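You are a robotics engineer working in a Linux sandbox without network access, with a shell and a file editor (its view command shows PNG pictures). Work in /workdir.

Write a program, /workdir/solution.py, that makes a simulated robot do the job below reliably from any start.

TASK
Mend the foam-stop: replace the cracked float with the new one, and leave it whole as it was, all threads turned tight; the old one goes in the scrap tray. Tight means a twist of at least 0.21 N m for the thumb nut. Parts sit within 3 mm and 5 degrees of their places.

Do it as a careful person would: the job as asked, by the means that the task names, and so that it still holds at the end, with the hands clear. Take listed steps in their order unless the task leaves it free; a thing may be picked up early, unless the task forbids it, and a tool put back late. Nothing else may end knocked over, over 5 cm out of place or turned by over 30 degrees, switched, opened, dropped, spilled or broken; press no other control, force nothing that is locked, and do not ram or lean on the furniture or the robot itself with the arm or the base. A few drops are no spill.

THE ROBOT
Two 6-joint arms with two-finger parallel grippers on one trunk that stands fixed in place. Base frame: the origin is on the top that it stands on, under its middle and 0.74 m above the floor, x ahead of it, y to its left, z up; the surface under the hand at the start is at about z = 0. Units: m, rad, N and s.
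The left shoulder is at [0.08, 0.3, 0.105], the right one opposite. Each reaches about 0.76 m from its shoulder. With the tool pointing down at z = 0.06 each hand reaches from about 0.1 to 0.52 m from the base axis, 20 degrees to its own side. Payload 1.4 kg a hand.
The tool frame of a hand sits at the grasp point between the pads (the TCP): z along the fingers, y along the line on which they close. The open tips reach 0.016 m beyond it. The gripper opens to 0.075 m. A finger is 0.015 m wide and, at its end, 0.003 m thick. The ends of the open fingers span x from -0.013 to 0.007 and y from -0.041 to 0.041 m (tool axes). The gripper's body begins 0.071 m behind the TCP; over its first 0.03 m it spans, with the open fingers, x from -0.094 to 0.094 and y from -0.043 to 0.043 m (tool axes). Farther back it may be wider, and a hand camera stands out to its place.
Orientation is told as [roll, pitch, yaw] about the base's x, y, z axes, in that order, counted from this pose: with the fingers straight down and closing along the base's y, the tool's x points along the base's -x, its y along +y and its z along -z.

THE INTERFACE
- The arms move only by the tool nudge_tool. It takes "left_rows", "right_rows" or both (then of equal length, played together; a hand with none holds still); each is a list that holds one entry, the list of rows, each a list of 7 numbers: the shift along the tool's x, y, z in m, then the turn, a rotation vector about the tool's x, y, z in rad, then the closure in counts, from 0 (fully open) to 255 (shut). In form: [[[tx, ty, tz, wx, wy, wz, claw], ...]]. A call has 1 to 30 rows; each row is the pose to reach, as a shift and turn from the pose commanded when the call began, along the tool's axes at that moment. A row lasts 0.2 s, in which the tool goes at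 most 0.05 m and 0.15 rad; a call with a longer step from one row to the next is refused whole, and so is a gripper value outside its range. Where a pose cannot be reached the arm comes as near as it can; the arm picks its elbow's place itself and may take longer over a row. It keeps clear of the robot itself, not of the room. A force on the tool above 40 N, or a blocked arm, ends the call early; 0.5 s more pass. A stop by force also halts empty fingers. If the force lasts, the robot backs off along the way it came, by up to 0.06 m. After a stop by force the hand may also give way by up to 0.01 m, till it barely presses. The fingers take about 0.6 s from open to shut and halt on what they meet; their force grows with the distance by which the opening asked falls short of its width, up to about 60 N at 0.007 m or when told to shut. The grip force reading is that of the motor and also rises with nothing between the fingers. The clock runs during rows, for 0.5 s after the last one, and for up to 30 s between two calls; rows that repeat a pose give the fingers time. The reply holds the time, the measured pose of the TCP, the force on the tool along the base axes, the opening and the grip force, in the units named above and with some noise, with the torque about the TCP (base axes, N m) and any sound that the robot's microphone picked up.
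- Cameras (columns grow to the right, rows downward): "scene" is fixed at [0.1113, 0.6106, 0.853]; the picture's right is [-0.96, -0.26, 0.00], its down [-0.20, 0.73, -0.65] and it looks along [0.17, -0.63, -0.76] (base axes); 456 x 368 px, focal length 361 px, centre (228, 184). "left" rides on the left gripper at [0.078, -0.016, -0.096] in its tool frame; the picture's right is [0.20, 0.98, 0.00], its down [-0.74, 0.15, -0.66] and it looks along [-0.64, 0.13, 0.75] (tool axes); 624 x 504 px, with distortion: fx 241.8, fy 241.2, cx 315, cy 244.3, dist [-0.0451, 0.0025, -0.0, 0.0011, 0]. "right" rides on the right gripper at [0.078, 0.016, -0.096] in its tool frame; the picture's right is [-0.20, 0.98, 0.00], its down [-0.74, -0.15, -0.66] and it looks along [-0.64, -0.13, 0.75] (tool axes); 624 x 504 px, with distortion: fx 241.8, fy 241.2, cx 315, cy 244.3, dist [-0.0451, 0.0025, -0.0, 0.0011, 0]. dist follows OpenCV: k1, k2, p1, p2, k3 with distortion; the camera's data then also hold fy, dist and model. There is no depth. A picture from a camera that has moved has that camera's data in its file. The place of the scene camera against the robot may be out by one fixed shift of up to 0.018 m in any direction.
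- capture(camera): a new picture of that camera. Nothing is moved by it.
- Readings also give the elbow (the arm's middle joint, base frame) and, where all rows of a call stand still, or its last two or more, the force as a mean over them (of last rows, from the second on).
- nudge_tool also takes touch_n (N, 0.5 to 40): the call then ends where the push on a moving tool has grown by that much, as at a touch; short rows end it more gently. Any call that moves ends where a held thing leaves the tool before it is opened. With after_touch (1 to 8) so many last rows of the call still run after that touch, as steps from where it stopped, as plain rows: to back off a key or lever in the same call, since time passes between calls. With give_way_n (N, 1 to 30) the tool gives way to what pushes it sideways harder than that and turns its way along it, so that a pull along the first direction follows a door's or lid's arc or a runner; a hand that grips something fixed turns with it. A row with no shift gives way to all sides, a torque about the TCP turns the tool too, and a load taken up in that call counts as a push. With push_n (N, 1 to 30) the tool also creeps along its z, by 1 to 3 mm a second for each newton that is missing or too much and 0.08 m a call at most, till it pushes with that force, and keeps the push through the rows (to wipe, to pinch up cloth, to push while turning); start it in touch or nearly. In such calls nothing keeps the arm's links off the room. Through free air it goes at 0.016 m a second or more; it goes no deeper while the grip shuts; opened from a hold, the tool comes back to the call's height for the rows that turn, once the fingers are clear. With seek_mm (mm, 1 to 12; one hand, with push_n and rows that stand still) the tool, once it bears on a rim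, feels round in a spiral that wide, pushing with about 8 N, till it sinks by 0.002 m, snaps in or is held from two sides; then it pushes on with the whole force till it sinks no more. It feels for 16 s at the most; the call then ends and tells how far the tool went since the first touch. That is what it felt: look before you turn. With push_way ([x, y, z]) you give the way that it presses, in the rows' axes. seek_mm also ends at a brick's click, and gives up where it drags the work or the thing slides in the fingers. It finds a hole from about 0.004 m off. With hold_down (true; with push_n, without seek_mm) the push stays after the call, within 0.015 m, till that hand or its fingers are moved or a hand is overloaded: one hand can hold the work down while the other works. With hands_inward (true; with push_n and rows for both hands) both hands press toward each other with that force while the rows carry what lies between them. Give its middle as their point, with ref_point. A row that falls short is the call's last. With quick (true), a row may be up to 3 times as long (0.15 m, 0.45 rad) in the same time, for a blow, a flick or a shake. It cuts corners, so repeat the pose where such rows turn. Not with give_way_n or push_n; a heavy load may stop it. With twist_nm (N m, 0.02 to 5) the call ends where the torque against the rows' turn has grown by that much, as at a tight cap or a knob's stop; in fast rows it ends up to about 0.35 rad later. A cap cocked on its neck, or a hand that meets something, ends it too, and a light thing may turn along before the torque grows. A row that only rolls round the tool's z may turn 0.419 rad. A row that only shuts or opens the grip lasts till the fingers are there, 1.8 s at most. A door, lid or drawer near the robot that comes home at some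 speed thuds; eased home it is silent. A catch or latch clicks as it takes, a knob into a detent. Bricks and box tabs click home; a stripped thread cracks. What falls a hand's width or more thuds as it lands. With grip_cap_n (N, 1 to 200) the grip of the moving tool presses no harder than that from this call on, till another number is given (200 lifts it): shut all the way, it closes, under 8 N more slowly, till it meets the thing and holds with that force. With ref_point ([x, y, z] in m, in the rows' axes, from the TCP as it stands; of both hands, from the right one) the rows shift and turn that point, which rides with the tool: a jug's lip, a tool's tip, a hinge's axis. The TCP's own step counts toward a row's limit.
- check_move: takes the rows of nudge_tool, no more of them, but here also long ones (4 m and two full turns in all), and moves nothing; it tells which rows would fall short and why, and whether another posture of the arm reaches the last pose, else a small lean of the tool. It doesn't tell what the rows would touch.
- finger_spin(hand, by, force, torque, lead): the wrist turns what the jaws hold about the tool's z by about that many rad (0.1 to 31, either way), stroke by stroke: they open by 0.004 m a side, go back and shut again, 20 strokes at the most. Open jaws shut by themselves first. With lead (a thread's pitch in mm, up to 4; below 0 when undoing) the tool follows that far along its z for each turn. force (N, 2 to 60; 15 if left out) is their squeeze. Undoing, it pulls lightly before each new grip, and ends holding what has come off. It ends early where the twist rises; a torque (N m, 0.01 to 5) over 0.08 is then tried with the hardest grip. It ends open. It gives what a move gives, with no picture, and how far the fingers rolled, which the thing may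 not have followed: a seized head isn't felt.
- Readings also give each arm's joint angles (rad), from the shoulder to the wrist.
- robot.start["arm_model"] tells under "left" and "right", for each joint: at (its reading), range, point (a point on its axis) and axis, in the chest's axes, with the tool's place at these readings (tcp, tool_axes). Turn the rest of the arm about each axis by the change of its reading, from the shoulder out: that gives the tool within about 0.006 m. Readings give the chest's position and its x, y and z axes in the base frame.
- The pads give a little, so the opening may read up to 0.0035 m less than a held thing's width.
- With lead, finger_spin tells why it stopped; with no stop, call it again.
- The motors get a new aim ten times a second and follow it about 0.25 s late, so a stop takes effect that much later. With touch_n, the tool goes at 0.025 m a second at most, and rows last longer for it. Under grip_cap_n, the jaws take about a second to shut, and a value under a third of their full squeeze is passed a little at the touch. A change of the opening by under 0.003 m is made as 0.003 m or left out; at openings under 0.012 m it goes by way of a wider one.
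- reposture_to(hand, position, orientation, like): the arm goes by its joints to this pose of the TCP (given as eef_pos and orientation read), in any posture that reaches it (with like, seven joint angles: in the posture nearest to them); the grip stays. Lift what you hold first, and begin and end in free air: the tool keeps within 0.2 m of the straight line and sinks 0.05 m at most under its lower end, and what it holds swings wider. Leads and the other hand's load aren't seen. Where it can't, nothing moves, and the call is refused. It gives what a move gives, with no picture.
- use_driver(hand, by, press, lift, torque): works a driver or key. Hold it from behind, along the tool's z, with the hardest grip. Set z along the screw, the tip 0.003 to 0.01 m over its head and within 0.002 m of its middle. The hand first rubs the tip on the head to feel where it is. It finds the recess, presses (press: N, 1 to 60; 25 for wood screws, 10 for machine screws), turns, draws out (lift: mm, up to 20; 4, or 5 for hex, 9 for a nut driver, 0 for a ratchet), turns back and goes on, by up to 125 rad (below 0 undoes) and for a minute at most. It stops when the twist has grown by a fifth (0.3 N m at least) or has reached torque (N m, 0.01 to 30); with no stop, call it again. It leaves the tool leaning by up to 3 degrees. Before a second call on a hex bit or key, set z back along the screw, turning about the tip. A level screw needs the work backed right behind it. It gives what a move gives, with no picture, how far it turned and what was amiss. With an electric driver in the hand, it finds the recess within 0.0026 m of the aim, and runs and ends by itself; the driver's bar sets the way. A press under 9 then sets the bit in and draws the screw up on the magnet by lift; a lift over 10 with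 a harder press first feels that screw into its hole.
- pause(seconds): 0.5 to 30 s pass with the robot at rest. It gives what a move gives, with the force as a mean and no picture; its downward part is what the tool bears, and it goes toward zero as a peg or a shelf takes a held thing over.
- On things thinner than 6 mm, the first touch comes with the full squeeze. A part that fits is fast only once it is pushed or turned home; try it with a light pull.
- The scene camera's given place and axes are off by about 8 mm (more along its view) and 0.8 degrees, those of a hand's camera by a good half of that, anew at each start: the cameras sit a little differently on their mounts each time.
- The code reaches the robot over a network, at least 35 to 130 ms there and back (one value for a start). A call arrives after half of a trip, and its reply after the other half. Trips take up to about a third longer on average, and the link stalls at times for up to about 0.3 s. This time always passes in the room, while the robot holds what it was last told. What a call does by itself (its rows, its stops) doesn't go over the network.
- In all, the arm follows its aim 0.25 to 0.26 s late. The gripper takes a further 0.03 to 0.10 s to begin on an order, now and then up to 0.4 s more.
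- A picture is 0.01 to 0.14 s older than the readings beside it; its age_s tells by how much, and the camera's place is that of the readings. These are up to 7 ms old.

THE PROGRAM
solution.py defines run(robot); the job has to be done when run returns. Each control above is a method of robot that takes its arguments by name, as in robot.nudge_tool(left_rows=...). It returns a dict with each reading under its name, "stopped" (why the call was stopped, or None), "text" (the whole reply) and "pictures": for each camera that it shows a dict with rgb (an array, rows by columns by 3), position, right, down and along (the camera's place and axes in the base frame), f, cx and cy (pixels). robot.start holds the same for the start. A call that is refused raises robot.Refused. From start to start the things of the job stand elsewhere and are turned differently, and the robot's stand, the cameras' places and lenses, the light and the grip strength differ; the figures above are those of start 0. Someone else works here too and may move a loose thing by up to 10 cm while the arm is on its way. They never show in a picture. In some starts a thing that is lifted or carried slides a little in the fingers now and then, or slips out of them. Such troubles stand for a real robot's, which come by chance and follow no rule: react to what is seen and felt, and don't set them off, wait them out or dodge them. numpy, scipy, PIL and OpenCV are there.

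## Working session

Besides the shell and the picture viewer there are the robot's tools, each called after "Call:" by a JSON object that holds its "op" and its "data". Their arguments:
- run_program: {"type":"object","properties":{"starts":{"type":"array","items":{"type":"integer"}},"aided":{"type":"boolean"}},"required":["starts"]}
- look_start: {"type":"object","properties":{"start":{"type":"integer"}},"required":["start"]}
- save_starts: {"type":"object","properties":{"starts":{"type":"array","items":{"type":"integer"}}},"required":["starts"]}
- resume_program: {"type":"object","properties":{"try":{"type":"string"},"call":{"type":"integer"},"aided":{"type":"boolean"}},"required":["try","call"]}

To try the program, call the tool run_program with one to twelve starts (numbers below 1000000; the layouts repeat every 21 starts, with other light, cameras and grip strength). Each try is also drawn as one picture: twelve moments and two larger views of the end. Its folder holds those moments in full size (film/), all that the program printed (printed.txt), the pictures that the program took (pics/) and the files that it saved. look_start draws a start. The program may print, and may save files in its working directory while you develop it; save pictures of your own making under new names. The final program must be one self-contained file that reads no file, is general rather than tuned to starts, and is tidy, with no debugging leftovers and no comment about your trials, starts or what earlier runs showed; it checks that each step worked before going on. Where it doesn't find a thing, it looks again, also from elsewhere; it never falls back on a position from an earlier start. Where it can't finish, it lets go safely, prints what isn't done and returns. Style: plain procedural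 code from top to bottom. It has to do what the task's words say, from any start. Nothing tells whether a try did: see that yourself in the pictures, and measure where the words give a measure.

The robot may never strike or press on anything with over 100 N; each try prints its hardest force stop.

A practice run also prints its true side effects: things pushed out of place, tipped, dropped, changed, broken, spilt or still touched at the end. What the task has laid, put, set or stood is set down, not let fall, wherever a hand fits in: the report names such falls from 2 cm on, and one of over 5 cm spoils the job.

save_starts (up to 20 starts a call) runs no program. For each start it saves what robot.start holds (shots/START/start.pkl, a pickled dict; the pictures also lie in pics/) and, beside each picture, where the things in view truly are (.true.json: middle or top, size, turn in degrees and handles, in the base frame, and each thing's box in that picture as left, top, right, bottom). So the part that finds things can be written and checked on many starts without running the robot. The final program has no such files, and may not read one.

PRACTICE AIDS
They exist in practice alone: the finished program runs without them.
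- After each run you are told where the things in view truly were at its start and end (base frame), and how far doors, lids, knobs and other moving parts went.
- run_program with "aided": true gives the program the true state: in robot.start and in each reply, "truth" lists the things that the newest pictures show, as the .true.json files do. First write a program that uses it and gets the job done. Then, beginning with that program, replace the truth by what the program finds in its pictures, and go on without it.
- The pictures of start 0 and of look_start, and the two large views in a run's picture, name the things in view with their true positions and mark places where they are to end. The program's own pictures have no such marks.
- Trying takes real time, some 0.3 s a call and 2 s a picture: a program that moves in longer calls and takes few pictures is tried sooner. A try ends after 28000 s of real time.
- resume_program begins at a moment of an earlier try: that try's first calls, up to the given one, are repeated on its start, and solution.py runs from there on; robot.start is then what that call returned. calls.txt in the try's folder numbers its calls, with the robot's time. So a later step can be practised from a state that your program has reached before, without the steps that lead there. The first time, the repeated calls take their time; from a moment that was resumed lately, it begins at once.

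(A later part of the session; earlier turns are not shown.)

```bash
cd /workdir/dev; cat p3_arm.py
```

```text
from p2_vis import *
# ---- cut

# Shapes of the foam-stop, with the origin on its axis at the table top.
PLATE = box([-50, 50], [-70, 70], [3.2, 3.3])
BARBS = box([-6, 6], [-62, 62], [16, 30])
BODY = lathe((31, 3.3), (31, 40.5), (29, 42))
TUBE = lathe((26.5, 42), (26.5, 132))
LID = lathe((28, 132), (28, 146), (25.8, 148))
KNOB = lathe((16, 156), (16, 168))
WHOLE = [(PLATE, "steel"), (BARBS, None), (BODY, "blue"), (TUBE, None), (LID, "blue"), (KNOB, None)]

# What is unknown of an arm: joint zeros, camera shift and turn, sag of three joints, place of its foot.
ARM_DOUBT = np.r_[np.array([0.55, 0.55, 0.65, 2, 2, 2]) * DEG, [0.0035] * 3, [0.4 * DEG] * 3,
                  np.array([0.06, 0.1, 0.2]) * DEG, [0.0025] * 3]
USUAL_SAG = np.array([0.05, 0.08, 0.15]) * DEG
PLAY = np.array([0.13, 0.04, 0.04, 0.04, 0.04, 0.04]) * DEG
SLOT = {"right": slice(3, 21), "left": slice(21, 39)}


class GiveUp(Exception):
    pass


def new_job(robot):
    """All that the program knows. fix holds the errors of the foam-stop's place and of both arms."""
    doubt = np.r_[0.03, 0.03, 0.1, ARM_DOUBT, ARM_DOUBT]
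    job = SimpleNamespace(robot=robot, reply=robot.start, model=robot.start["arm_model"],
                          chest=np.array(robot.start["chest position"]), lever={}, claw={"left": 0, "right": 0},
                          fix=0 * doubt, doubt=doubt, cov=np.diag(doubt ** 2), sightings=[], views=[],
                          unit=np.eye(4), held={"left": None, "right": None}, parts=new_parts(), busy="right",
                          tray=None, undone=0.0, failed=[], votes=np.zeros(CELLS.shape[:2]), walls=np.zeros((0, 4)))
    for hand in SLOT:
        T, points, axes = chain(job.model[hand], job.chest, joints(job, hand))
        job.lever[hand] = np.cross(axes, T[:3, 3] - points).T
    return job


def joints(job, hand):
    return np.array(job.reply[hand + "_joint angles"])[JOINTS]


def posture(job, hand, q):
    """Joint points, joint axes, the rough load on each joint and how the joints moved the tool at the start."""
    T, points, axes = chain(job.model[hand], job.chest, q)
    weights = [(1, (points[1] + points[2]) / 2, 14), (2, (points[2] + points[3]) / 2, 10), (3, points[4], 4),
               (4, points[5], 3), (5, 0.7 * points[5] + 0.3 * T[:3, 3], 7)]
    load = [sum(np.cross(c - points[j], -w * UP) @ axes[j] for k, c, w in weights if k >= j) for j in (1, 2, 3)]
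    return points, axes, np.array(load), job.lever[hand]


def bend(stance, turns):
    T = np.eye(4)
    for p, a, turn in zip(stance[0], stance[1], turns):
        R = rot(a * turn)
        T = T @ frame(p - R @ p, R)
    return T


def correction(stance, fix):
    """Takes a pose as read to the true one."""
    turns = fix[:6].copy()
    turns[1:4] += (USUAL_SAG + fix[12:15]) * stance[2]
    return frame(fix[15:18] - stance[3] @ fix[:6]) @ bend(stance, turns)


def tool(job, hand):
    return correction(posture(job, hand, joints(job, hand)), job.fix[SLOT[hand]]) @ read_pose(job.reply, hand)


def mount(shot, fix):
    return frame(fix[6:9]) @ shot["mount"] @ frame(R=rot(fix[9:12]))


def unit_pose(job, fix=None):
    fix = job.fix if fix is None else fix
    return frame([fix[0], fix[1], 0]) @ job.unit @ frame(R=rot([0, 0, fix[2]]))


def camera(job, shot, fix=None):
    own = (job.fix if fix is None else fix)[SLOT[shot["hand"]]]
    return correction(shot["stance"], own) @ shot["read"] @ mount(shot, own)


def predict(job, shot, what, fix):
    """Where the foam-stop or the hand's own tool should lie in the camera's frame."""
    if what == "tool":
        return inv(mount(shot, fix[SLOT[shot["hand"]]]))
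    return inv(camera(job, shot, fix)) @ unit_pose(job, fix)


def slope(job, shot, what):
    T, J = predict(job, shot, what, job.fix), np.zeros((6, len(job.fix)))
    own = np.arange(len(job.fix))[SLOT[shot["hand"]]]
    for k in own[6:12] if what == "tool" else np.r_[0, 1, 2, own]:
        fix = job.fix.copy()
        fix[k] += 1e-5
        J[:, k] = gap(T, predict(job, shot, what, fix)) / 1e-5
    return T, J


def play_cov(job, shot, what):
    """Scatter from picture to picture that no calibration removes."""
    cov = np.diag([1.5e-4] * 3 + [0.001] * 3) ** 2
    if what == "tool":
        return cov
    U = unit_pose(job)
    J = np.array([gap(U, bend(shot["stance"], d) @ U) for d in np.eye(6) * 1e-4]).T / 1e-4
    return cov + J @ np.diag(PLAY ** 2) @ J.T


def calibrate(job):
    """Fits both arms' errors and the foam-stop's place to all sightings so far."""
    for _ in range(2):
        H = np.diag(job.doubt ** -2.0)
        b = -job.fix / job.doubt ** 2
        for shot, what, seen, weight in job.sightings:
            T, J = slope(job, shot, what)
            miss = gap(T, seen)
            weight = weight / (1 + miss @ weight @ miss / 40) if shot.get("known") else weight
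            H += J.T @ weight @ J
            b += J.T @ weight @ miss
        job.fix = job.fix + np.linalg.solve(H, b)
    for sighting in job.sightings:
        sighting[0]["known"] = True
    job.cov = np.linalg.inv(H)


def finger_shapes(opening):
    o = opening * 500
    tips = [np.r_[box([-8.5, 5.4], [s * (o + 0.7), s * (o + 2.9)], [15.9]),
                  box([-13.5, 6.5], [s * (o - 0.6), s * (o + 7.7)], [-8])] for s in (1, -1)]
    roots = [np.r_[box([-13.5, 6.5], [s * (o - 0.6), s * (o + 7.7)], [-8]),
                   box([-24, 18], [s * (o - 1), s * (o + 32)], [-70])] for s in (1, -1)]
    return tips, roots + [box([-30, 25], [-60, 60], [-110, -70])]


def look(job, hand):
    pic = job.robot.capture(camera=hand)["pictures"][hand]
    read = read_pose(job.reply, hand)
    view = make_view(pic)
    view["shot"] = {"hand": hand, "read": read, "mount": inv(read) @ camera_pose(pic),
                    "stance": posture(job, hand, joints(job, hand))}
    view["opening"] = job.reply[hand + "_opening"]
    job.views = job.views[-9:] + [view]
    return refresh(job, view)


def refresh(job, view):
    """Puts the present calibration into a view: the camera's true pose and the pixels that the hand hides."""
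    view["camera"] = camera(job, view["shot"])
    view["tool"] = predict(job, view["shot"], "tool", job.fix)
    view["hidden"] = np.zeros(view["rgb"].shape[:2], np.uint8)
    for X in sum(finger_shapes(view["opening"]), []):
        paint(view["pic"], view["tool"], X, view["hidden"], 2)
    return view


def sight(job, view, what, shapes, least=80, start=None):
    """Fits the foam-stop or the fingertips in a view and, where the fit is good, calibrates with it."""
    shot = view["shot"]
    T, J = slope(job, shot, what)
    noise = play_cov(job, shot, what)
    cov = J @ job.cov @ J.T + noise
    pixels = 2 * view["pic"]["f"] * np.sqrt(np.trace(cov[:3, :3])) / np.linalg.norm(T[:3, 3])
    search = 0 if pixels < 6 or start is not None else 2 * int(min(pixels, 12 if what == "tool" else 40) / 2)
    fit = fit_pose(view, shapes, T, 2 * cov, search, start)
    dbg(view, fit, what)
    if fit["count"] < least or fit["share"] < 0.55:
        return None
    own = np.linalg.inv(fit["info"] + np.eye(6) * 100)
    job.sightings.append((shot, what, fit["T"] @ step(own @ fit["pull"]), np.linalg.inv(3 * own + noise)))
    calibrate(job)
    refresh(job, view)
    return fit


def sight_fingers(job, view):
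    tips, roots = finger_shapes(view["opening"])
    hidden = np.zeros_like(view["hidden"])
    for X in tips:
        paint(view["pic"], view["tool"], np.r_[X[4:], X[4:] + [0, 0, 0.002], X[4:] * [1, 1, 5]], hidden, 3)
    fit = sight(job, dict(view, hidden=hidden), "tool", [(X, "dark") for X in tips], least=30)
    refresh(job, view)
    return fit


def solve_joints(job, hand, T, q=None):
    """Joint angles that come nearest to a pose as read, and how far they stay from it."""
    model = job.model[hand]
    low, high = np.array(model["range"])[JOINTS].T
    q = joints(job, hand) if q is None else q
    for _ in range(30):
        now, points, axes = chain(model, job.chest, q)
        miss = np.r_[T[:3, 3] - now[:3, 3], 0.2 * rotvec(T[:3, :3] @ now[:3, :3].T)]
        if np.linalg.norm(miss) < 2e-5:
            break
        J = np.r_[np.cross(axes, now[:3, 3] - points).T, 0.2 * axes.T]
        d = J.T @ np.linalg.solve(J @ J.T + 1e-5 * np.eye(6), miss)
        q = np.clip(q + d * min(1, 0.4 / np.abs(d).max()), low + 0.004, high - 0.004)
    return q, np.linalg.norm(miss)


def as_read(job, hand, T, q=None):
    """The reading at which the tool truly has pose T, its joint angles and its shortfall."""
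    read = T
    for _ in range(3):
        q, short = solve_joints(job, hand, read, q)
        read = inv(correction(posture(job, hand, q), job.fix[SLOT[hand]])) @ T
    return read, q, short


def reachable(job, hand, T):
    return as_read(job, hand, T)[2] < 3e-4


def send(job, hand, rows, **options):
    job.reply = job.robot.nudge_tool(**{hand + "_rows": [rows]}, **options)
    job.claw[hand] = rows[-1][6]
    return job.reply["stopped"]


def swung(job, hand, angle):
    """A turn about the upright through the arm's foot."""
    foot, R = foot_of(job, hand), rot([0, 0, angle])
    return frame(foot - R @ foot, R)


def path(job, hand, start, goal, pace):
    """Poses from one pose to another, at most pace apart, that swing round the arm's foot."""
    swing = heading_to(job, hand, goal[:3, 3]) - heading_to(job, hand, start[:3, 3])
    d = gap(start, swung(job, hand, -swing) @ goal)
    length = max(np.linalg.norm(gap(start, goal)[:3]), abs(swing) * reach_of(job, hand, start[:3, 3]))
    n = int(np.ceil(max(1, length / pace, (np.linalg.norm(d[3:]) + abs(swing)) / 0.12)))
    return [swung(job, hand, swing * k / n) @ start @ step(d * k / n) for k in range(1, n + 1)]


def rows_to(job, hand, poses, claw=None):
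    read, q, rows = read_pose(job.reply, hand), None, []
    for T in poses:
        T, q, _ = as_read(job, hand, T, q)
        rows.append([*map(float, gap(read, T)), job.claw[hand] if claw is None else claw])
    return rows


def move(job, hand, goal, pace=0.03, claw=None, **options):
    """Goes to a true pose; pace is the length of a row. Returns why it stopped."""
    for _ in range(6):
        poses = path(job, hand, tool(job, hand), goal, pace)
        stopped = send(job, hand, rows_to(job, hand, poses[:28], claw), **options)
        if stopped or len(poses) <= 28:
            break
    return stopped


def settle(job, hand, goal, within=0.0007, tries=4, **options):
    """Goes to a pose and trims what the joints' friction leaves over."""
    for _ in range(tries):
        stopped = move(job, hand, goal, **options)
        d = gap(tool(job, hand), goal)
        if stopped or (np.linalg.norm(d[:3]) < within and np.linalg.norm(d[3:]) < within * 12):
            return stopped
    return None


def set_claw(job, hand, claw, **options):
    send(job, hand, [[0, 0, 0, 0, 0, 0, claw]], **options)
    return job.reply[hand + "_opening"]


def open_to(job, hand, opening):
    """Opens the fingers and waits till they are there."""
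    for _ in range(4):
        if set_claw(job, hand, claw_for(opening)) > min(opening, 0.075) - 0.004:
            return
    raise GiveUp("the %s hand doesn't open" % hand)


def claw_for(opening):
    return int(np.clip(round(255 * (1 - opening / 0.075)), 0, 255))


def foot_of(job, hand):
    return (np.array(job.model[hand]["point"][0]) + job.chest) * [1, 1, 0]


def reach_of(job, hand, p):
    return np.linalg.norm((np.asarray(p) - foot_of(job, hand))[..., :2], axis=-1)


def heading_to(job, hand, p):
    foot = foot_of(job, hand)
    return np.arctan2(p[1] - foot[1], p[0] - foot[0])


def facing(job, hand, p, tilt, back=0.0, side=0.0, turn=0.0, roll=0.0):
    """Tool pose near p that leans away from the arm's foot; back and side are as seen from there."""
    h = heading_to(job, hand, p)
    return aim(np.asarray(p) + rot([0, 0, h]) @ [-back, side, 0], h + turn, tilt, roll)
```

```bash
cd /workdir/dev; cat p4_parts.py
```

```text
from p3_arm import *
# ---- cut

ROD_TOP = 0.162
BORE, LYING = 6, 0.3
TRAY = np.concatenate([lathe((7, 0), (9, 30), n=16) + [x, y, 0] for x in (-0.056, 0.056) for y in (-0.041, 0.041)])
CELLS = np.dstack(np.meshgrid(np.arange(0.2, 0.7, 0.01), np.arange(-0.65, 0.3, 0.01), 0.0, indexing="ij"))


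def new_parts():
    """The loose parts, each with its origin under its middle; sizes in mm. tips are the angles from upright at
    which it can rest, seat is its height on the foam-stop, grips the heights on it at which the pads take it
    (the first when it is upright), tilt the usual lean of the hand, width the opening that holds it and
    aside the heading of the right arm at which it is put down."""
    def part(name, colour, profiles, marks, tips, seat, grips, tilt, width, aside):
        solids, (radius, height) = [lathe(*profile) for profile in profiles], np.max(sum(profiles, []), 0) / 1000
        shapes = [(X, colour) for X in solids if colour] + [(lathe((r, z), n=96), kind) for r, z, kind in marks]
        return SimpleNamespace(name=name, colour=colour, solid=np.concatenate(solids), shapes=shapes, radius=radius,
                               height=height, tips=np.array(tips) * DEG, seat=seat / 1000, grips=np.array(grips) / 1000,
                               tilt=tilt * DEG, width=width / 1000, aside=aside * DEG, pose=None,
                               mounted=name != "new float")
    barrel = [[(12.5, 0), (16.5, 5), (16.5, 35), (12.5, 40)]]
    bores = [(4.5, 0, "bore"), (4.5, 40, "bore")]
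    return [part("thumb nut", "dark", [[(8.9, 0), (8.9, 6)], [(8.9, 6), (15.7, 8), (15.7, 19), (15, 20)]],
                 [(3.2, 0, "bore"), (3.2, 20, "bore")], [0, 180, 90, 52], 154, (15.5, 13, 11, 9), 9, 31, -58),
            part("cover", "blue", [[(21, 0), (28, 7), (28, 21), (25.8, 23)]], [(3.5, 0, "bore"), (3.5, 23, "bore")],
                 [0, 180, 90], 125, (16.5, 13, 10, 8), 15, 55.2, -32),
            part("chamber", None, [[(26.5, 0), (26.5, 90)]], [(26.7, 12, "white"), (26.7, 78, "white")],
                 [0, 90], 42, (75, 60), 25, 51.8, -5),
            part("old float", "ochre", barrel, bores, [0, 90], 50, (29, 25), 45, 32.2, -5),
            part("new float", "red", barrel, bores, [0, 90], 50, (31, 25), 30, 32, -5)]


def resting(part, p, heading=0.0, tip=0.0):
    """Pose of a part that rests on the surface with its middle over p, tipped toward the heading."""
    R = rot([0, 0, heading]) @ rot([0, tip, 0])
    return frame(p - R[:, 2] * [1, 1, 0] * part.height / 2 - (part.solid @ R[2]).min() * UP, R)


def lie_of(part, P):
    """The place, heading and tip of the resting pose that is nearest to pose P."""
    tip = part.tips[np.argmin(np.abs(part.tips - np.arccos(np.clip(P[2, 2], -1, 1))))]
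    return place(P, UP * part.height / 2) * [1, 1, 0], np.arctan2(P[1, 2], P[0, 2]), tip


def spot_of(part):
    return lie_of(part, part.pose)[0]


def is_level(tip):
    """Whether a part that is tipped so rests on one of its ends."""
    return abs(np.sin(tip)) < 0.1


def lies(part, turns):
    """Headings and tips in which a part may rest, with so many headings to a half turn."""
    half = np.arange(turns) * np.pi / turns
    whole = half if len(part.tips) == 2 else np.r_[half, half + np.pi]
    return [(heading, tip) for tip in part.tips for heading in ([0.0] if is_level(tip) else whole)]


def unit_shapes(job):
    """The foam-stop as it now stands."""
    nut, cover, chamber = job.parts[:3]
    return WHOLE[:3 + chamber.mounted + cover.mounted + nut.mounted]


def unit_guesses(job, view):
    """Poses of the foam-stop, in the camera's frame, that put its lid and its body on two blue patches."""
    patches = [(unit(to_rays(view["pic"], middle(hull))[0]), area) for hull, area in blobs(view, "blue", 150)[:10]]
    axes = view["camera"][:3, :3].T
    for (lid, lid_area), (body, body_area) in permutations(patches, 2):
        across, guesses = unit(np.cross(lid, body)), []
        if abs(across @ axes[:, 2]) > 0.2:
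            continue
        for lean in np.arange(-6, 7, 2) * DEG:
            up = rot(across * lean) @ unit(axes[:, 2] - across * (across @ axes[:, 2]))
            far = np.linalg.lstsq(np.c_[lid, -body], 0.117 * up, rcond=None)[0]
            x = unit(np.cross(axes[:, 1], up))
            T = frame(far[0] * lid - 0.14 * up, np.c_[x, np.cross(up, x), up])
            W = view["camera"] @ T
            if far.min() > 0.05 and abs(W[2, 3]) < 0.04 and reach_of(job, "right", W[:3, 3]) < 0.45:
                if 0.5 < lid_area / (seen_area(view, W, LID) + 1) < 2 and body_area > 0.3 * seen_area(view, W, BODY):
                    guesses.append(T)
        if guesses:
            yield max(guesses, key=lambda T: best_shift(view, T, WHOLE[2:], 8)[1])


def guess_unit(job, view):
    """The foam-stop's pose in the picture of a hand that isn't calibrated yet, or None."""
    plate, fits = [WHOLE[0]] + [(X, None) for X, _ in WHOLE[1:]], []
    for T in unit_guesses(job, view):
        T = fit_pose(view, WHOLE[2:], T, [0.02, 0.02, 0.02, 0.05, 0.05, 0.01], 8)["T"]
        turned = [T @ frame(R=rot([0, 0, a])) for a in np.arange(-90, 90, 6) * DEG]
        for T in sorted(turned, key=lambda T: -best_shift(view, T, plate, 6)[1])[:3]:
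            fits.append(fit_pose(view, WHOLE, T, [0.02, 0.02, 0.02, 0.05, 0.05, 0.08], 6))
    fits = [f for f in fits if f["share"] > 0.6 and f["count"] >= 100]
    dbg(view, max(fits, key=lambda f: f["count"]) if fits else {}, "guess unit")
    return max(fits, key=lambda f: f["count"])["T"] if fits else None


def see_unit(job, view):
    """The foam-stop's pose as this very picture shows it, or else as it is known."""
    held = job.held[view["shot"]["hand"]]
    if held:
        paint(view["pic"], view["tool"] @ held[1], held[0].solid, view["hidden"], 4)
    fit = sight(job, view, "unit", unit_shapes(job), least=60)
    refresh(job, view)
    return view["camera"] @ fit["T"] if fit else unit_pose(job)


def see_held(job, hand, view):
    """Fits the held part in the hand's picture and notes how it lies in the fingers; it may have slid or turned."""
    part, _, taken = job.held[hand]
    P, fits = view["tool"] @ taken, []
    for slid, turn in product((0, 0.006, 0.012, 0.018, 0.024), (0.015, 0.08)):
        fit = fit_pose(view, part.shapes, P @ frame(-slid * UP), [0.003, 0.0005, 0.004, 0.01, turn, 1e-4], 16)
        fits.append((fit, 0.1 * (turn > 0.05) + 0.04 * (slid > 0) + min(0.1, 4000 * gap(P, fit["T"])[0] ** 2)))
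    most = max(fit["count"] for fit, _ in fits) + 1
    fit = max(fits, key=lambda f: (f[0]["share"] + f[0]["count"] / most) / 2 - f[1])[0]
    dbg(view, fit, "held " + part.name)
    log("     in hand", gap(P, fit["T"]) * [1e3, 1e3, 1e3, 57.3, 57.3, 57.3], round(fit["share"], 2), fit["count"])
    if fit["share"] > 0.45 and fit["count"] >= 25:
        job.held[hand] = (part, inv(view["tool"]) @ fit["T"], taken)


def table_view(job, view):
    """The view with the foam-stop and whatever the hand holds marked as hidden, and its plate as table."""
    hidden, held = refresh(job, view)["hidden"].copy(), job.held[view["shot"]["hand"]]
    U = inv(view["camera"]) @ unit_pose(job)
    for X, _ in unit_shapes(job)[1:]:
        paint(view["pic"], U, X, hidden, 3)
    if held:
        paint(view["pic"], view["tool"] @ held[1], held[0].solid, hidden, 8)
    wood = paint(view["pic"], U, PLATE, view["maps"]["wood"].copy(), 2)
    return dict(view, hidden=hidden, maps=dict(view["maps"], wood=wood))


def map_walls(job, view):
    """Notes where most pictures show the table covered by something large and pale, such as the leaflet,
    and takes that for a wall which leans away from the robot."""
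    uv = pixels_of(view, CELLS)
    seen, tan = in_sight(table_view(job, view), uv), sample(view["maps"]["tan"], uv)
    seen &= (np.abs(place(inv(unit_pose(job)), CELLS)[..., :2]) > [0.06, 0.08]).any(2)
    if seen.any():
        job.votes = job.votes + seen * np.where(tan < 0.62 * np.percentile(tan[seen], 80), 1.0, -2.0)
    wall = cv2.morphologyEx(np.uint8(job.votes > 0), cv2.MORPH_CLOSE, np.ones((5, 5), np.uint8))
    wall = cv2.morphologyEx(wall, cv2.MORPH_OPEN, np.ones((7, 7), np.uint8)) > 0
    tops = np.minimum(0.0275 * np.cumsum(wall, 0), 0.27)
    job.walls = np.dstack([CELLS[..., :2], np.full(wall.shape, 0.01), tops])[:, ::2][wall[:, ::2]]


def is_bare(job, view, p, radius):
    """Whether the table shows nothing but its own colour round p, as far as it is in sight."""
    view, grid = table_view(job, view), np.linspace(-1, 1, 21)
    uv = pixels_of(view, p + radius * np.array([[x, y, 0] for x in grid for y in grid if x * x + y * y <= 1]))
    log("     bare", p * 1000, in_sight(view, uv).mean(), mean_of(view, "wood", uv), mean_of(view, "red", uv), mean_of(view, "ochre", uv))
    return in_sight(view, uv).mean() < 0.2 or mean_of(view, "wood", uv) > 0.95 and mean_of(view, "red", uv) < 0.3


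def mean_of(view, colour, uv):
    uv = uv[in_sight(view, uv)]
    return sample(view["maps"][colour], uv[None]).mean() if len(uv) else 0.0


def bore_score(view, T, part):
    """Above 0 where the picture has a dark spot at the bore that faces the camera, below 0 where it has none."""
    for X, kind in part.shapes:
        if kind == "bore" and facing_eye(T, X) > 0.3:
            inner, outer = (mean_of(view, "light", to_pixels(view["pic"], place(T, X * [k, k, 1]))) for k in (0.4, 1.7))
            return np.clip(outer - inner, -0.1, 0.4) - 0.12 if inner else 0.0
    return 0.0


def far_from(view, p):
    return np.linalg.norm(view["camera"][:3, 3] - p)


def fit_resting(view, part, P, search):
    """Fits a part that rests near pose P. Returns how well it fits (0: not at all) and its pose."""
    tip = lie_of(part, P)[2]
    doubt = [0.008, 0.008, 0.001] + ([0.01, 0.01, 1e-4] if is_level(tip) else [0.03, 0.03, 0.25])
    for reach in (search, 0):
        axes = np.kron(np.eye(2), P[:3, :3].T)
        fit = fit_pose(view, part.shapes, inv(view["camera"]) @ P, axes @ np.diag(doubt) ** 2 @ axes.T, reach)
        F = view["camera"] @ fit["T"]
        P = resting(part, *lie_of(part, F))
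        if fit["share"] < 0.25 or is_level(tip):
            break
    off = place(F, UP * part.height / 2) - place(P, UP * part.height / 2)
    FITS.append((fit, tip, off))
    _, uv, n = outline(view["pic"], fit["T"], part.solid)
    if fit["count"] < 22 or abs(off[2]) > 0.007 or in_picture(view, uv).mean() < 0.8:
        return 0.0, None
    inside = np.concatenate([uv + k * (uv.mean(0) - uv) for k in (0.2, 0.4, 0.6)])
    scores = np.array([np.sqrt(len(line)) * (line.mean() - 0.4) for line in fit["lines"]])
    if part.colour:
        scores = np.sqrt(fit["count"] / fit["share"]) * (fit["share"] - 0.4) + BORE * bore_score(view, fit["T"], part)
        right = fit["share"] > 0.52 and mean_of(view, part.colour, inside) > (0.72 if part.colour == "dark" else 0.15)
    elif is_level(tip) and np.linalg.norm(fit["T"][:3, 3]) < 0.4:
        right, scores = mean_of(view, "dark", inside) < 0.55 and scores.max() > 2, np.maximum(scores, 0)
    else:
        right = mean_of(view, "dark", inside) < 0.55 and scores.min() > 0.3 and scores.sum() > 2.5
    if not right or mean_of(view, "wood", uv + 5 * n) < 0.4:
        return 0.0, None
    return scores.sum() - LYING * (len(part.tips) > 2 and not is_level(tip)), P


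def blob_guesses(job, view, part):
    """Resting poses that put the part on a patch of its colour."""
    done = []
    for hull, area in sum((blobs(view, part.colour, 70, level) for level in (0.55, 0.3, 0.8)), []):
        p = at_height(view, middle(hull), part.height / 2)[0] * [1, 1, 0]
        if reach_of(job, view["shot"]["hand"], p) > 0.65 or any(np.linalg.norm(p - o) < 0.005 for o in done):
            continue
        if not 0.45 < area / (seen_area(view, resting(part, p), part.solid) + 1) < 1.6:
            continue
        done.append(p)
        scored = []
        for heading, tip in lies(part, 6):
            z = place(resting(part, p, heading, tip), part.solid)[:, 2].mean()
            P = resting(part, at_height(view, middle(hull), z)[0] * [1, 1, 0], heading, tip)
            scored.append((best_shift(view, inv(view["camera"]) @ P, part.shapes[:-2], 4)[1], tip, P))
        for tip in part.tips:
            yield from [s[2] for s in sorted(scored, key=lambda s: -s[0]) if s[1] == tip][:3]


def ring_guesses(job, view, part):
    """Resting poses in which the chamber's white rings lie on thin bright lines."""
    white, foot = view["maps"]["white"], foot_of(job, view["shot"]["hand"])
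    lines = np.clip(cv2.morphologyEx(white, cv2.MORPH_TOPHAT, np.ones((7, 7), np.uint8)) - 0.15, 0, 0.4)
    lines = cv2.GaussianBlur(cv2.dilate(lines * (view["hidden"] == 0), np.ones((3, 3), np.uint8)), (0, 0), 1.5)
    grid = np.arange(-0.6, 0.6, 0.004)
    spots = foot + np.dstack(np.meshgrid(grid, grid, 0.0)).reshape(-1, 3)
    uv = pixels_of(view, spots + 0.03 * UP)
    busy = sample(cv2.blur(lines, (41, 41)), uv.reshape(len(grid), -1, 2)).ravel()
    spots = spots[in_sight(view, uv) & (reach_of(job, view["shot"]["hand"], spots) < 0.6) & (busy > 0.002)][:30000]
    rings, found = lathe(*[(26.7, z) for z in (12, 78, 4, 22, 68, 86)], n=14), []
    for heading, tip in lies(part, 14) if len(spots) else []:
        uv = pixels_of(view, spots[:, None] + place(resting(part, np.zeros(3), heading, tip), rings))
        seen = (sample(lines, uv) * in_sight(view, uv)).reshape(len(spots), 6, -1).mean(2)
        score = seen[:, :2].mean(1) + (seen[:, :2].min(1) if tip else seen[:, 1]) - 2 * seen[:, 2:].mean(1)
        for _ in range(3 if tip else 6):
            found.append((score.max(), tip, resting(part, spots[np.argmax(score)], heading, tip)))
            score[np.linalg.norm(spots - spots[np.argmax(score)], axis=1) < 0.02] = 0
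    found.sort(key=lambda f: -f[0])
    return [P for k, (score, tip, P) in enumerate(found) if score > 0.03 and (k < 10 or not tip)]


def spot_part(job, view, part):
    """The pose in which a picture shows a part resting on the table, or None."""
    view = table_view(job, view)
    if part.colour == "red" and job.tray is not None:
        paint(view["pic"], inv(view["camera"]) @ job.tray, TRAY, view["hidden"], 6)
    FITS.clear()
    guesses = (blob_guesses if part.colour else ring_guesses)(job, view, part)
    fits = [fit_resting(view, part, P, 6 if far_from(view, P[:3, 3]) > 0.22 else 10) for P in guesses]
    if part.pose is not None:
        score, P = fit_resting(view, part, part.pose, 14)
        fits.append((score + 0.5 * (P is not None), P))
    dbg(view, max([f[0] for f in FITS], key=lambda f: f["share"] * np.sqrt(f["count"]), default={}), part.name)
    return max([(1.7 if part.colour == "dark" else 0.5, None)] + fits, key=lambda f: f[0])[1]


def lies_in_tray(job, view, part):
    """Whether a picture shows something of the part's size and colour within the tray's red."""
    inner = TRAY[TRAY[:, 2] > 0.01] * [0.93, 0.91, 1]
    mask = paint(view["pic"], inv(view["camera"]) @ job.tray, inner, np.zeros_like(view["hidden"])) > 0
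    mask &= (view["maps"]["red"] < 0.5) & (view["maps"]["tan"] > 0.5) & (view["hidden"] == 0)
    area = cv2.morphologyEx(np.uint8(mask), cv2.MORPH_OPEN, np.ones((5, 5), np.uint8)).sum()
    log("  in tray", area, seen_area(view, job.tray, part.solid))
    return area > 0.25 * seen_area(view, job.tray, part.solid)


def spot_tray(job, view):
    """The scrap tray's pose as a picture shows it, or None."""
    view = table_view(job, view)
    for hull, area in blobs(view, "red", 800):
        centre, _, angle = cv2.minAreaRect(at_height(view, hull, 0.02)[:, :2].astype(np.float32))
        p = np.r_[centre, 0]
        if reach_of(job, "left", p) > 0.6 or not 0.4 < area / (seen_area(view, frame(p), TRAY) + 1) < 1.6:
            continue
        fits = [fit_pose(view, [(TRAY, "red")], inv(view["camera"]) @ frame(p, rot([0, 0, (angle + a) * DEG])),
                         [0.02, 0.02, 0.003, 0.02, 0.02, 0.3], 12) for a in (0, 90, 30, 60, 120, 150)]
        fit = max(fits, key=lambda f: f["count"])
        dbg(view, fit, "tray")
        if fit["share"] > 0.5 and fit["count"] >= 40:
            return view["camera"] @ fit["T"]
    return None
```

```bash
cd /workdir/dev; sed -n 1,420p p5_job.py
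```

```text
from p4_parts import *
# ---- cut

SLIDE = 0.02
PAD = 0.005
ROOM = 0.026
NUT_SEAT = 0.148
THREAD_TURNS = 6.0
STROKE = 1.9
LEAST_TWIST = 0.21
WANTED_TWIST = 0.36
OTHER = {"left": "right", "right": "left"}
INNER = {"left": 0.33, "right": 0.23}
BETWEEN_HANDS = np.array([0.3, 0.03, 0.0])

# Views that calibrate an arm on the foam-stop: height, tilt, distance back and roll of the hand.
VIEWS = {"right": [(0.21, 22, 0.05, 0), (0.15, 30, 0.08, 0), (0.14, 8, 0.07, -30), (0.2, 15, 0.03, 40),
                   (0.195, 10, 0, -40), (0.195, 10, 0, 0)],
         "left": [(0.19, 15, 0.15, 0), (0.15, 30, 0.11, 25), (0.15, 30, 0.11, -25)]}

# Places from which a hand looks over the table: heading and reach.
LOOKOUTS = {"right": [(h, 0.18) for h in (95, 60, 20, -20, -60, -100)] + [(h, 0.29) for h in (65, 10, -30, -70)],
            "left": [(h, 0.19) for h in (-95, -60, -20, 20, 60)] + [(h, 0.29) for h in (-45, -5, 35)]}

# Points all over the gripper's body, its camera and the wrist, in the tool's frame.
PALM = np.concatenate([box(np.linspace(x0, x1, 2 + (x1 - x0) // 17), np.linspace(-y, y, 2 + y // 9), [z])
                       for z, x0, x1, y in [(-64, -94, 30, 45), (-70, -25, 20, 70), (-85, 30, 70, 45),
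                                            (-110, -94, 102, 45), (-160, -90, 0, 40), (-210, -90, 0, 40)]])


class Lost(Exception):
    """The part in hand has left the fingers."""


class Blocked(GiveUp):
    """A hand didn't get to where it was sent."""


def check_held(job, hand):
    if job.held[hand] and abs(job.reply[hand + "_opening"] - job.held[hand][0].width) > 0.005:
        state(job, hand, "LOST " + job.held[hand][0].name)
        extra(job)
        raise Lost


def hand_points(opening):
    o = min(opening, 0.075) * 500
    return np.concatenate([PALM] + [box([x0, x1], [-o - y, -o, o, o + y], [z])
                                    for z, x0, x1, y in [(16, -9, 6, 3), (-8, -14, 7, 8), (-35, -19, 12, 18)]])


def posts(job, skip=None):
    """Upright cylinders round the foam-stop and the parts on the table: x, y, radius and top."""
    U = unit_pose(job)
    found = [(U[:3, 3], 0.032, 0.05), (U[:3, 3], 0.016, ROD_TOP)]
    found += [(place(U, [0, y, 0]), 0.012, 0.032) for y in (-0.055, -0.04, 0.04, 0.055)]
    for part in job.parts:
        if part.mounted:
            found.append((U[:3, 3], part.radius, part.seat + part.height))
        elif part.pose is not None and part is not skip:
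            top = place(part.pose, part.solid)[:, 2].max()
            found += [(place(part.pose, k * part.height * UP), part.radius, top) for k in (0.2, 0.5, 0.8)]
    return np.array([[p[0], p[1], r, top] for p, r, top in found])


def walls_near(job, p):
    return job.walls[np.linalg.norm(job.walls[:, :2] - p[:2], axis=1) < 0.2]


def clearance(P, things):
    """How far the points stay from the cylinders."""
    aside = np.linalg.norm(P[:, None, :2] - things[:, :2], axis=2) - things[:, 2]
    return np.maximum(aside, P[:, 2:] - things[:, 3]).min(initial=1.0)


def lift_over(P, things):
    """How much higher the points have to be to pass over the cylinders."""
    near = np.linalg.norm(P[:, None, :2] - things[:, :2], axis=2) < things[:, 2] + 0.02
    return (things[:, 3] + 0.012 - P[:, 2:])[near].max(initial=-1.0)


def leaned(job, hand, T):
    """The pose, leaned away from the arm's foot as far as the wrist needs to reach it."""
    across = unit(np.cross(T[:3, 3] - foot_of(job, hand), UP))
    for lean in np.arange(0, 50, 2) * DEG:
        L = frame(T[:3, 3], rot(across * lean) @ T[:3, :3])
        if reachable(job, hand, frame(0.001 * UP) @ L):
            return L
    return T


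def raised(T, z):
    return frame([0, 0, z - T[2, 3]]) @ T


def polar(job, hand, heading, reach, z=0.0):
    return foot_of(job, hand) + [reach * np.cos(heading), reach * np.sin(heading), z]


def wrap(angle, whole=2 * np.pi):
    return (angle + whole / 2) % whole - whole / 2


def through(job, hand, stops, pace):
    return [T for start, goal in zip(stops, stops[1:]) for T in path(job, hand, start, goal, pace)]


def safe_heights(job, hand, way):
    """For each pose the height at which the hand and its load pass over the things on the table, and by how much
    that is too low for the walls. The right hand carries a part low, but leaves it room to slide in the fingers."""
    held, things, heights, short = job.held[hand], posts(job), [], 0.0
    low = held and hand == "right"
    X = hand_points(held[0].width if held else 0.075)
    for T in way:
        P = np.r_[place(T, X), place(T @ held[1], held[0].solid[::4]) - SLIDE * UP] if held else place(T, X)
        lift = max((0.02 if low else 0.112) - P[:, 2].min(), lift_over(P, things), -1.0 if low else 0.0)
        wall = lift_over(P[::3], walls_near(job, T[:3, 3]))
        heights.append(T[2, 3] + max(lift, min(wall, 0.2 - T[2, 3])))
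        short = max(short, wall - lift)
    heights = np.max([heights, heights[1:] + heights[-1:], heights[:1] + heights[:-1]], 0)
    return np.minimum(np.maximum.accumulate(heights), np.maximum.accumulate(heights[::-1])[::-1]), short


def route(job, hand, goal):
    """Poses that lead over everything on the table to the goal, nearer to the arm's foot where a wall is in the way."""
    here, foot = tool(job, hand), foot_of(job, hand)
    inner = [frame(unit(foot - T[:3, 3] * [1, 1, 0]) * max(0.0, reach_of(job, hand, T[:3, 3]) - INNER[hand])) @ T
             for T in (here, goal)]
    ways = [[here] + through(job, hand, stops, 0.02) for stops in ([here, goal], [here, *inner, goal])]
    direct, round_about = (safe_heights(job, hand, way) for way in ways)
    way, heights = (ways[1], round_about[0]) if direct[1] > round_about[1] + 0.02 else (ways[0], direct[0])
    stops = [here]
    for T in [raised(T, z) for T, z in zip(way, heights) if len(ways[0]) > 2]:
        if np.linalg.norm(gap(stops[-1], T) * [1, 1, 1, 0.1, 0.1, 0.1]) > 0.004:
            stops.append(T)
    return through(job, hand, [here] + [leaned(job, hand, T) for T in through(job, hand, stops + [goal], 0.026)], 0.035)


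def arrived(job, hand, goal):
    check_held(job, hand)
    return np.linalg.norm(gap(tool(job, hand), goal)[:3]) < 0.012


def follow(job, hand, plan, claw=None):
    """Goes along the poses that plan() gives and makes sure that the hand got to the last with what it holds.
    Where it has run into something, it backs off the way it came."""
    for _ in range(3):
        poses = plan()
        for first in range(0, len(poses), 28):
            send(job, hand, rows_to(job, hand, poses[first:first + 28], claw))
            last = poses[:first + 28][-1]
            if not arrived(job, hand, last) or np.linalg.norm(gap(tool(job, hand), last)[3:]) > 0.025:
                break
        if arrived(job, hand, poses[-1]):
            return
        state(job, hand, "SHORT of %s" % (poses[-1][:3, 3] * 1000))
        extra(job)
        if np.linalg.norm(job.reply[hand + "_force"]) > 6 or np.linalg.norm(job.reply[hand + "_moment"]) > 0.2:
            here = np.argmin([np.linalg.norm(T[:3, 3] - tool(job, hand)[:3, 3]) for T in poses])
            move(job, hand, leaned(job, hand, frame(0.015 * UP) @ poses[max(0, here - 2)]))
            break
    raise Blocked("the %s hand can't get to where it has to go" % hand)


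def go(job, hand, goal, pace=0.03):
    """Goes straight through free air to the goal."""
    follow(job, hand, lambda: path(job, hand, tool(job, hand), leaned(job, hand, goal), pace))


def travel(job, hand, goal, claw=None):
    """Goes over the things on the table to the goal."""
    work_with(job, hand)
    follow(job, hand, lambda: route(job, hand, goal), claw)


def park(job, hand):
    travel(job, hand, facing(job, hand, polar(job, hand, -0.6 if hand == "right" else 0.0, 0.24, 0.2), 18 * DEG))


def work_with(job, hand):
    """Takes the other hand out of the way."""
    if job.busy != hand:
        park(job, job.busy)
        job.busy = hand


def feel(job, hand, goal, near=0.003):
    """Goes up or down gently till the hand is near the goal or is held back; returns the height still to go."""
    for _ in range(5):
        before = tool(job, hand)[2, 3]
        move(job, hand, goal, pace=0.005, touch_n=6)
        state(job, hand, "feel %.1f" % (goal[2, 3] * 1000))
        check_held(job, hand)
        now = tool(job, hand)[2, 3]
        if abs(goal[2, 3] - now) < near or abs(now - before) < 0.003:
            break
    return abs(goal[2, 3] - now)


def survey(job, hand):
    view = look(job, hand)
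    map_walls(job, view)
    return view


def lookout_pose(job, hand, heading, reach):
    return facing(job, hand, polar(job, hand, heading * DEG, reach, 0.21), 16 * DEG)


def lookout(job, hand, heading, reach):
    travel(job, hand, lookout_pose(job, hand, heading, reach))
    return survey(job, hand)


def find_unit(job):
    """Looks round for the foam-stop with the right hand's camera."""
    for heading, reach in [(25, 0.19), (50, 0.19), (0, 0.19), (35, 0.15), (-30, 0.19), (30, 0.25), (-60, 0.19)]:
        go(job, "right", lookout_pose(job, "right", heading, reach))
        view = look(job, "right")
        sight_fingers(job, view)
        T = guess_unit(job, view)
        if T is not None:
            U = view["camera"] @ T
            job.unit = frame([U[0, 3], U[1, 3], 0], rot([0, 0, np.arctan2(U[1, 0], U[0, 0])]))
            if sight(job, view, "unit", WHOLE, start=T):
                return
    raise GiveUp("the foam-stop wasn't found")


def learn_arm(job, hand):
    """Looks at the foam-stop from several sides to learn where this hand truly is."""
    good, job.busy = 0, hand
    for z, tilt, back, roll in VIEWS[hand] * 2:
        go(job, hand, facing(job, hand, unit_pose(job)[:3, 3] + z * UP, tilt * DEG, back, roll=roll * DEG))
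        view = look(job, hand)
        sight_fingers(job, view)
        good += sight(job, view, "unit", WHOLE, least=60) is not None
        if good == len(VIEWS[hand]):
            break
    log(hand, 'unit', unit_pose(job)[:3, 3] * 1000, 'dq', job.fix[SLOT[hand]][:6] / DEG, 'cam', job.fix[SLOT[hand]][6:9] * 1000)
    if good < 3:
        raise GiveUp("the %s hand's camera can't make out the foam-stop" % hand)
    for view in job.views:
        map_walls(job, view)


def lookouts_for(job, p):
    """The places from which the hands see a place on the table best, the better first."""
    return [(hand, np.clip(heading_to(job, hand, p) / DEG, -100, 100), np.clip(reach_of(job, hand, p) - 0.06, 0.17, 0.33))
            for hand in sorted(OTHER, key=lambda hand: reach_of(job, hand, p) + 0.15 * (hand != job.busy))]


def search(job, part, near, views=()):
    """Looks for a part on the table, in the given pictures and then from the lookouts that are nearest to a place.
    What is seen from afar has to be seen a second time."""
    def distance(lookout):
        hand, heading, reach = lookout
        return np.linalg.norm(polar(job, hand, heading * DEG, reach + 0.06) - near) + 0.15 * (hand != job.busy)
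    lookouts = sorted([(hand, *where) for hand in LOOKOUTS for where in LOOKOUTS[hand]], key=distance)
    queue, seen = list(views) + lookouts_for(job, near)[:1] + lookouts, []
    while queue:
        try:
            view = queue.pop(0) if isinstance(queue[0], dict) else lookout(job, *queue.pop(0))
        except Blocked:
            continue
        P = spot_part(job, view, part)
        if P is None:
            continue
        p = lie_of(part, P)[0]
        log("  sighted", part.name, p * 1000, np.array(lie_of(part, P)[1:]) / DEG, "%.2f" % np.linalg.norm(view["camera"][:3, 3] - p))
        tr(job, part)
        if far_from(view, p) < 0.26 or any(np.linalg.norm(p - o) < 0.02 for o in seen):
            part.pose = P
            return True
        seen.append(p)
        queue[:0] = lookouts_for(job, p)[:len(seen) < 6]
    return False


def find_part(job, part, near, views=()):
    if not search(job, part, near, views):
        raise GiveUp("the %s wasn't found" % part.name)


def find_tray(job):
    for heading, reach in [(0, 0.24), (-25, 0.26), (25, 0.26), (0, 0.32), (50, 0.26), (0, 0.18), (-45, 0.2)]:
        view = lookout(job, "left", heading, reach)
        job.tray = spot_tray(job, view)
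        if job.tray is not None:
            return view
    raise GiveUp("the scrap tray wasn't found")


def upright(job, hand, p):
    """Pose of an upright part at p, with its x along the hand's heading."""
    return frame(p, rot([0, 0, heading_to(job, hand, p)]))


def grip_pose(P, height, heading, tilt, depth=PAD):
    """Tool pose that has the point at this height on a part between its pads, this far beyond the TCP."""
    return aim(place(P, height * UP), heading, tilt) @ frame(-depth * UP)


def holding(job, hand, P):
    """Tool pose at which the part in the hand has pose P."""
    return P @ inv(job.held[hand][1])


def carrying(job, hand, p):
    return holding(job, hand, upright(job, hand, p))


def held_pose(job, hand):
    return tool(job, hand) @ job.held[hand][1]


def held_tip(job, hand):
    """The quarter turns from upright that the part in the hand is nearest to, as an angle."""
    P = held_pose(job, hand)
    return np.round(np.arctan2(-P[2, 0], P[2, 2]) / (np.pi / 2)) * np.pi / 2


def take_hold(job, hand, part, P):
    """Notes that the fingers hold the part that has pose P."""
    G = inv(tool(job, hand)) @ P
    G[1, 3] = 0
    job.held[hand], part.pose, part.mounted = (part, G, G), None, False


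def grasp(job, hand, part, P):
    """Shuts the fingers on a part that has pose P; tells whether they hold it."""
    opening = set_claw(job, hand, 255, grip_cap_n=25)
    state(job, hand, "shut on " + part.name)
    if abs(opening - part.width) > 0.004:
        open_to(job, hand, part.width + ROOM)
        return False
    take_hold(job, hand, part, P)
    return True


def release(job, hand):
    part, job.held[hand] = job.held[hand][0], None
    open_to(job, hand, part.width + 0.018)


def can_visit(job, hand, T):
    """Whether the hand can come down to a pose on the table, with a little to spare, without running into its arm."""
    inward = frame(unit(foot_of(job, hand) - T[:3, 3] * [1, 1, 0]) * 0.008)
    if not all(reachable(job, hand, shift @ T) for shift in (frame(0.012 * UP), inward)):
        return False
    above = path(job, hand, tool(job, hand), raised(T, max(0.13, T[2, 3])), 0.1)
    poses = [leaned(job, hand, pose) for pose in above[::-3][::-1] + [frame(0.04 * UP) @ T]] + [inward @ T]
    reply = job.robot.check_move(**{hand + "_rows": [rows_to(job, hand, poses)]})
    log("     check", T[:3, 3] * 1000, T[:3, 2], len(poses), reply["text"][:200])
    return not reply.get(hand + " hand would fall short")


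def over_table(T):
    """How far the fingertips and the gripper's body stay above the table."""
    heights = place(T, hand_points(0.05))[:, 2]
    return min(heights[len(PALM):].min(), heights[:len(PALM)].min() - 0.003)


def ways_to_take(job, hand, part, wanted):
    """Cost, heading, tip and tilt for each way to take a part from the table, and the tip that the part is to
    get. wanted tells that this is the hand which is to have it; the right hand has to have it upright."""
    p, heading, tip = lie_of(part, part.pose)
    radial = heading_to(job, hand, p)
    if is_level(tip):
        sides = [(radial + turn, sign * tip) for turn in np.arange(-120, 121, 15) * DEG for sign in (1, -1)[:1 + (tip > 1)]]
    else:
        sides = [(heading, tip), (heading + np.pi, -tip)] + [(heading, -tip), (heading + np.pi, tip)] * (len(part.tips) == 2)
    for heading, tip in sides:
        turn = abs(wrap(heading - radial))
        if turn > 125 * DEG:
            continue
        if wanted and hand == "right" and tip == 0:
            yield turn, heading, tip, part.tilt, None
        elif wanted and hand == "right":
            after = np.sign(tip) * np.pi / 2 * (abs(tip) > 2)
            for tilt in np.arange(-52, 61, 4) * DEG:
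                if -52 * DEG <= tilt + tip - after <= 60 * DEG:
                    yield 3 + 0.3 * turn + 0.3 * max(abs(tilt), abs(tilt + tip - after)), heading, tip, tilt, after
        for tilt in np.array([10, 0, 25, -15, 40]) * DEG:
            yield 6 + 0.5 * turn + 2 * abs(tilt - 8 * DEG), heading, tip, tilt, None if wanted and hand == "left" else tip


def choose_grip(job, hand, part, wanted):
    """The best way to take a part from the table: its pose, the tool's pose and the tip that it is to get.
    Grips that have failed before come last."""
    work_with(job, hand)
    p, things, X, choices = spot_of(part), posts(job, part), hand_points(part.width + ROOM), []
    for cost, heading, tip, tilt, after in ways_to_take(job, hand, part, wanted):
        P = resting(part, p, heading, tip)
        then = resting(part, p, heading, tip if after is None else after) @ inv(P)
        for depth, height in product(np.arange(PAD, 0.0125, 0.001), part.grips[1:] if tip else part.grips[:1]):
            T = grip_pose(P, height, heading, tilt, depth)
            above = min(over_table(T), over_table(then @ T))
            if above > (0.004 if after not in (None, tip) else 0.002):
                break
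        body, room = clearance(place(T, PALM), things), clearance(place(T, X), things)
        if above > 0 and body > 0.003 and room > -0.004:
            cost += 150 * max(0, 0.02 - room) + 1000 * max(0, -room) + 200 * max(0, 0.004 - above) + 30 * depth
            cost += 60 * np.clip(0.01 - clearance(place(T, X[::2]), walls_near(job, p)), 0, 0.1)
            cost += 4 * sum(np.linalg.norm(gap(T, other) * [20, 20, 20, 1, 1, 1]) < 0.5 for other in job.failed)
            choices.append((cost, P, T, after))
    choices = (c for c in sorted(choices, key=lambda c: c[0]) if can_visit(job, hand, c[2]))
    return next(choices, None)


def take_from_table(job, hand, part, P, T):
    """Takes a part that is thought to have pose P with the tool at T, after a close look; tells whether it worked."""
    before, claw = lie_of(part, part.pose), claw_for(part.width + ROOM)
    travel(job, hand, frame(0.04 * UP) @ T, claw)
    find_part(job, part, before[0], [survey(job, hand)])
    p, heading, tip = lie_of(part, part.pose)
    turn = 0.0 if is_level(tip) else wrap(heading - before[1], np.pi * (1 + (len(part.tips) > 2)))
    if tip != before[2] or abs(turn) > 0.3 or np.linalg.norm(p - before[0]) > 0.015:
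        return False
    P, T = (frame(p, rot(turn * UP)) @ frame(-before[0]) @ pose for pose in (P, T))
```

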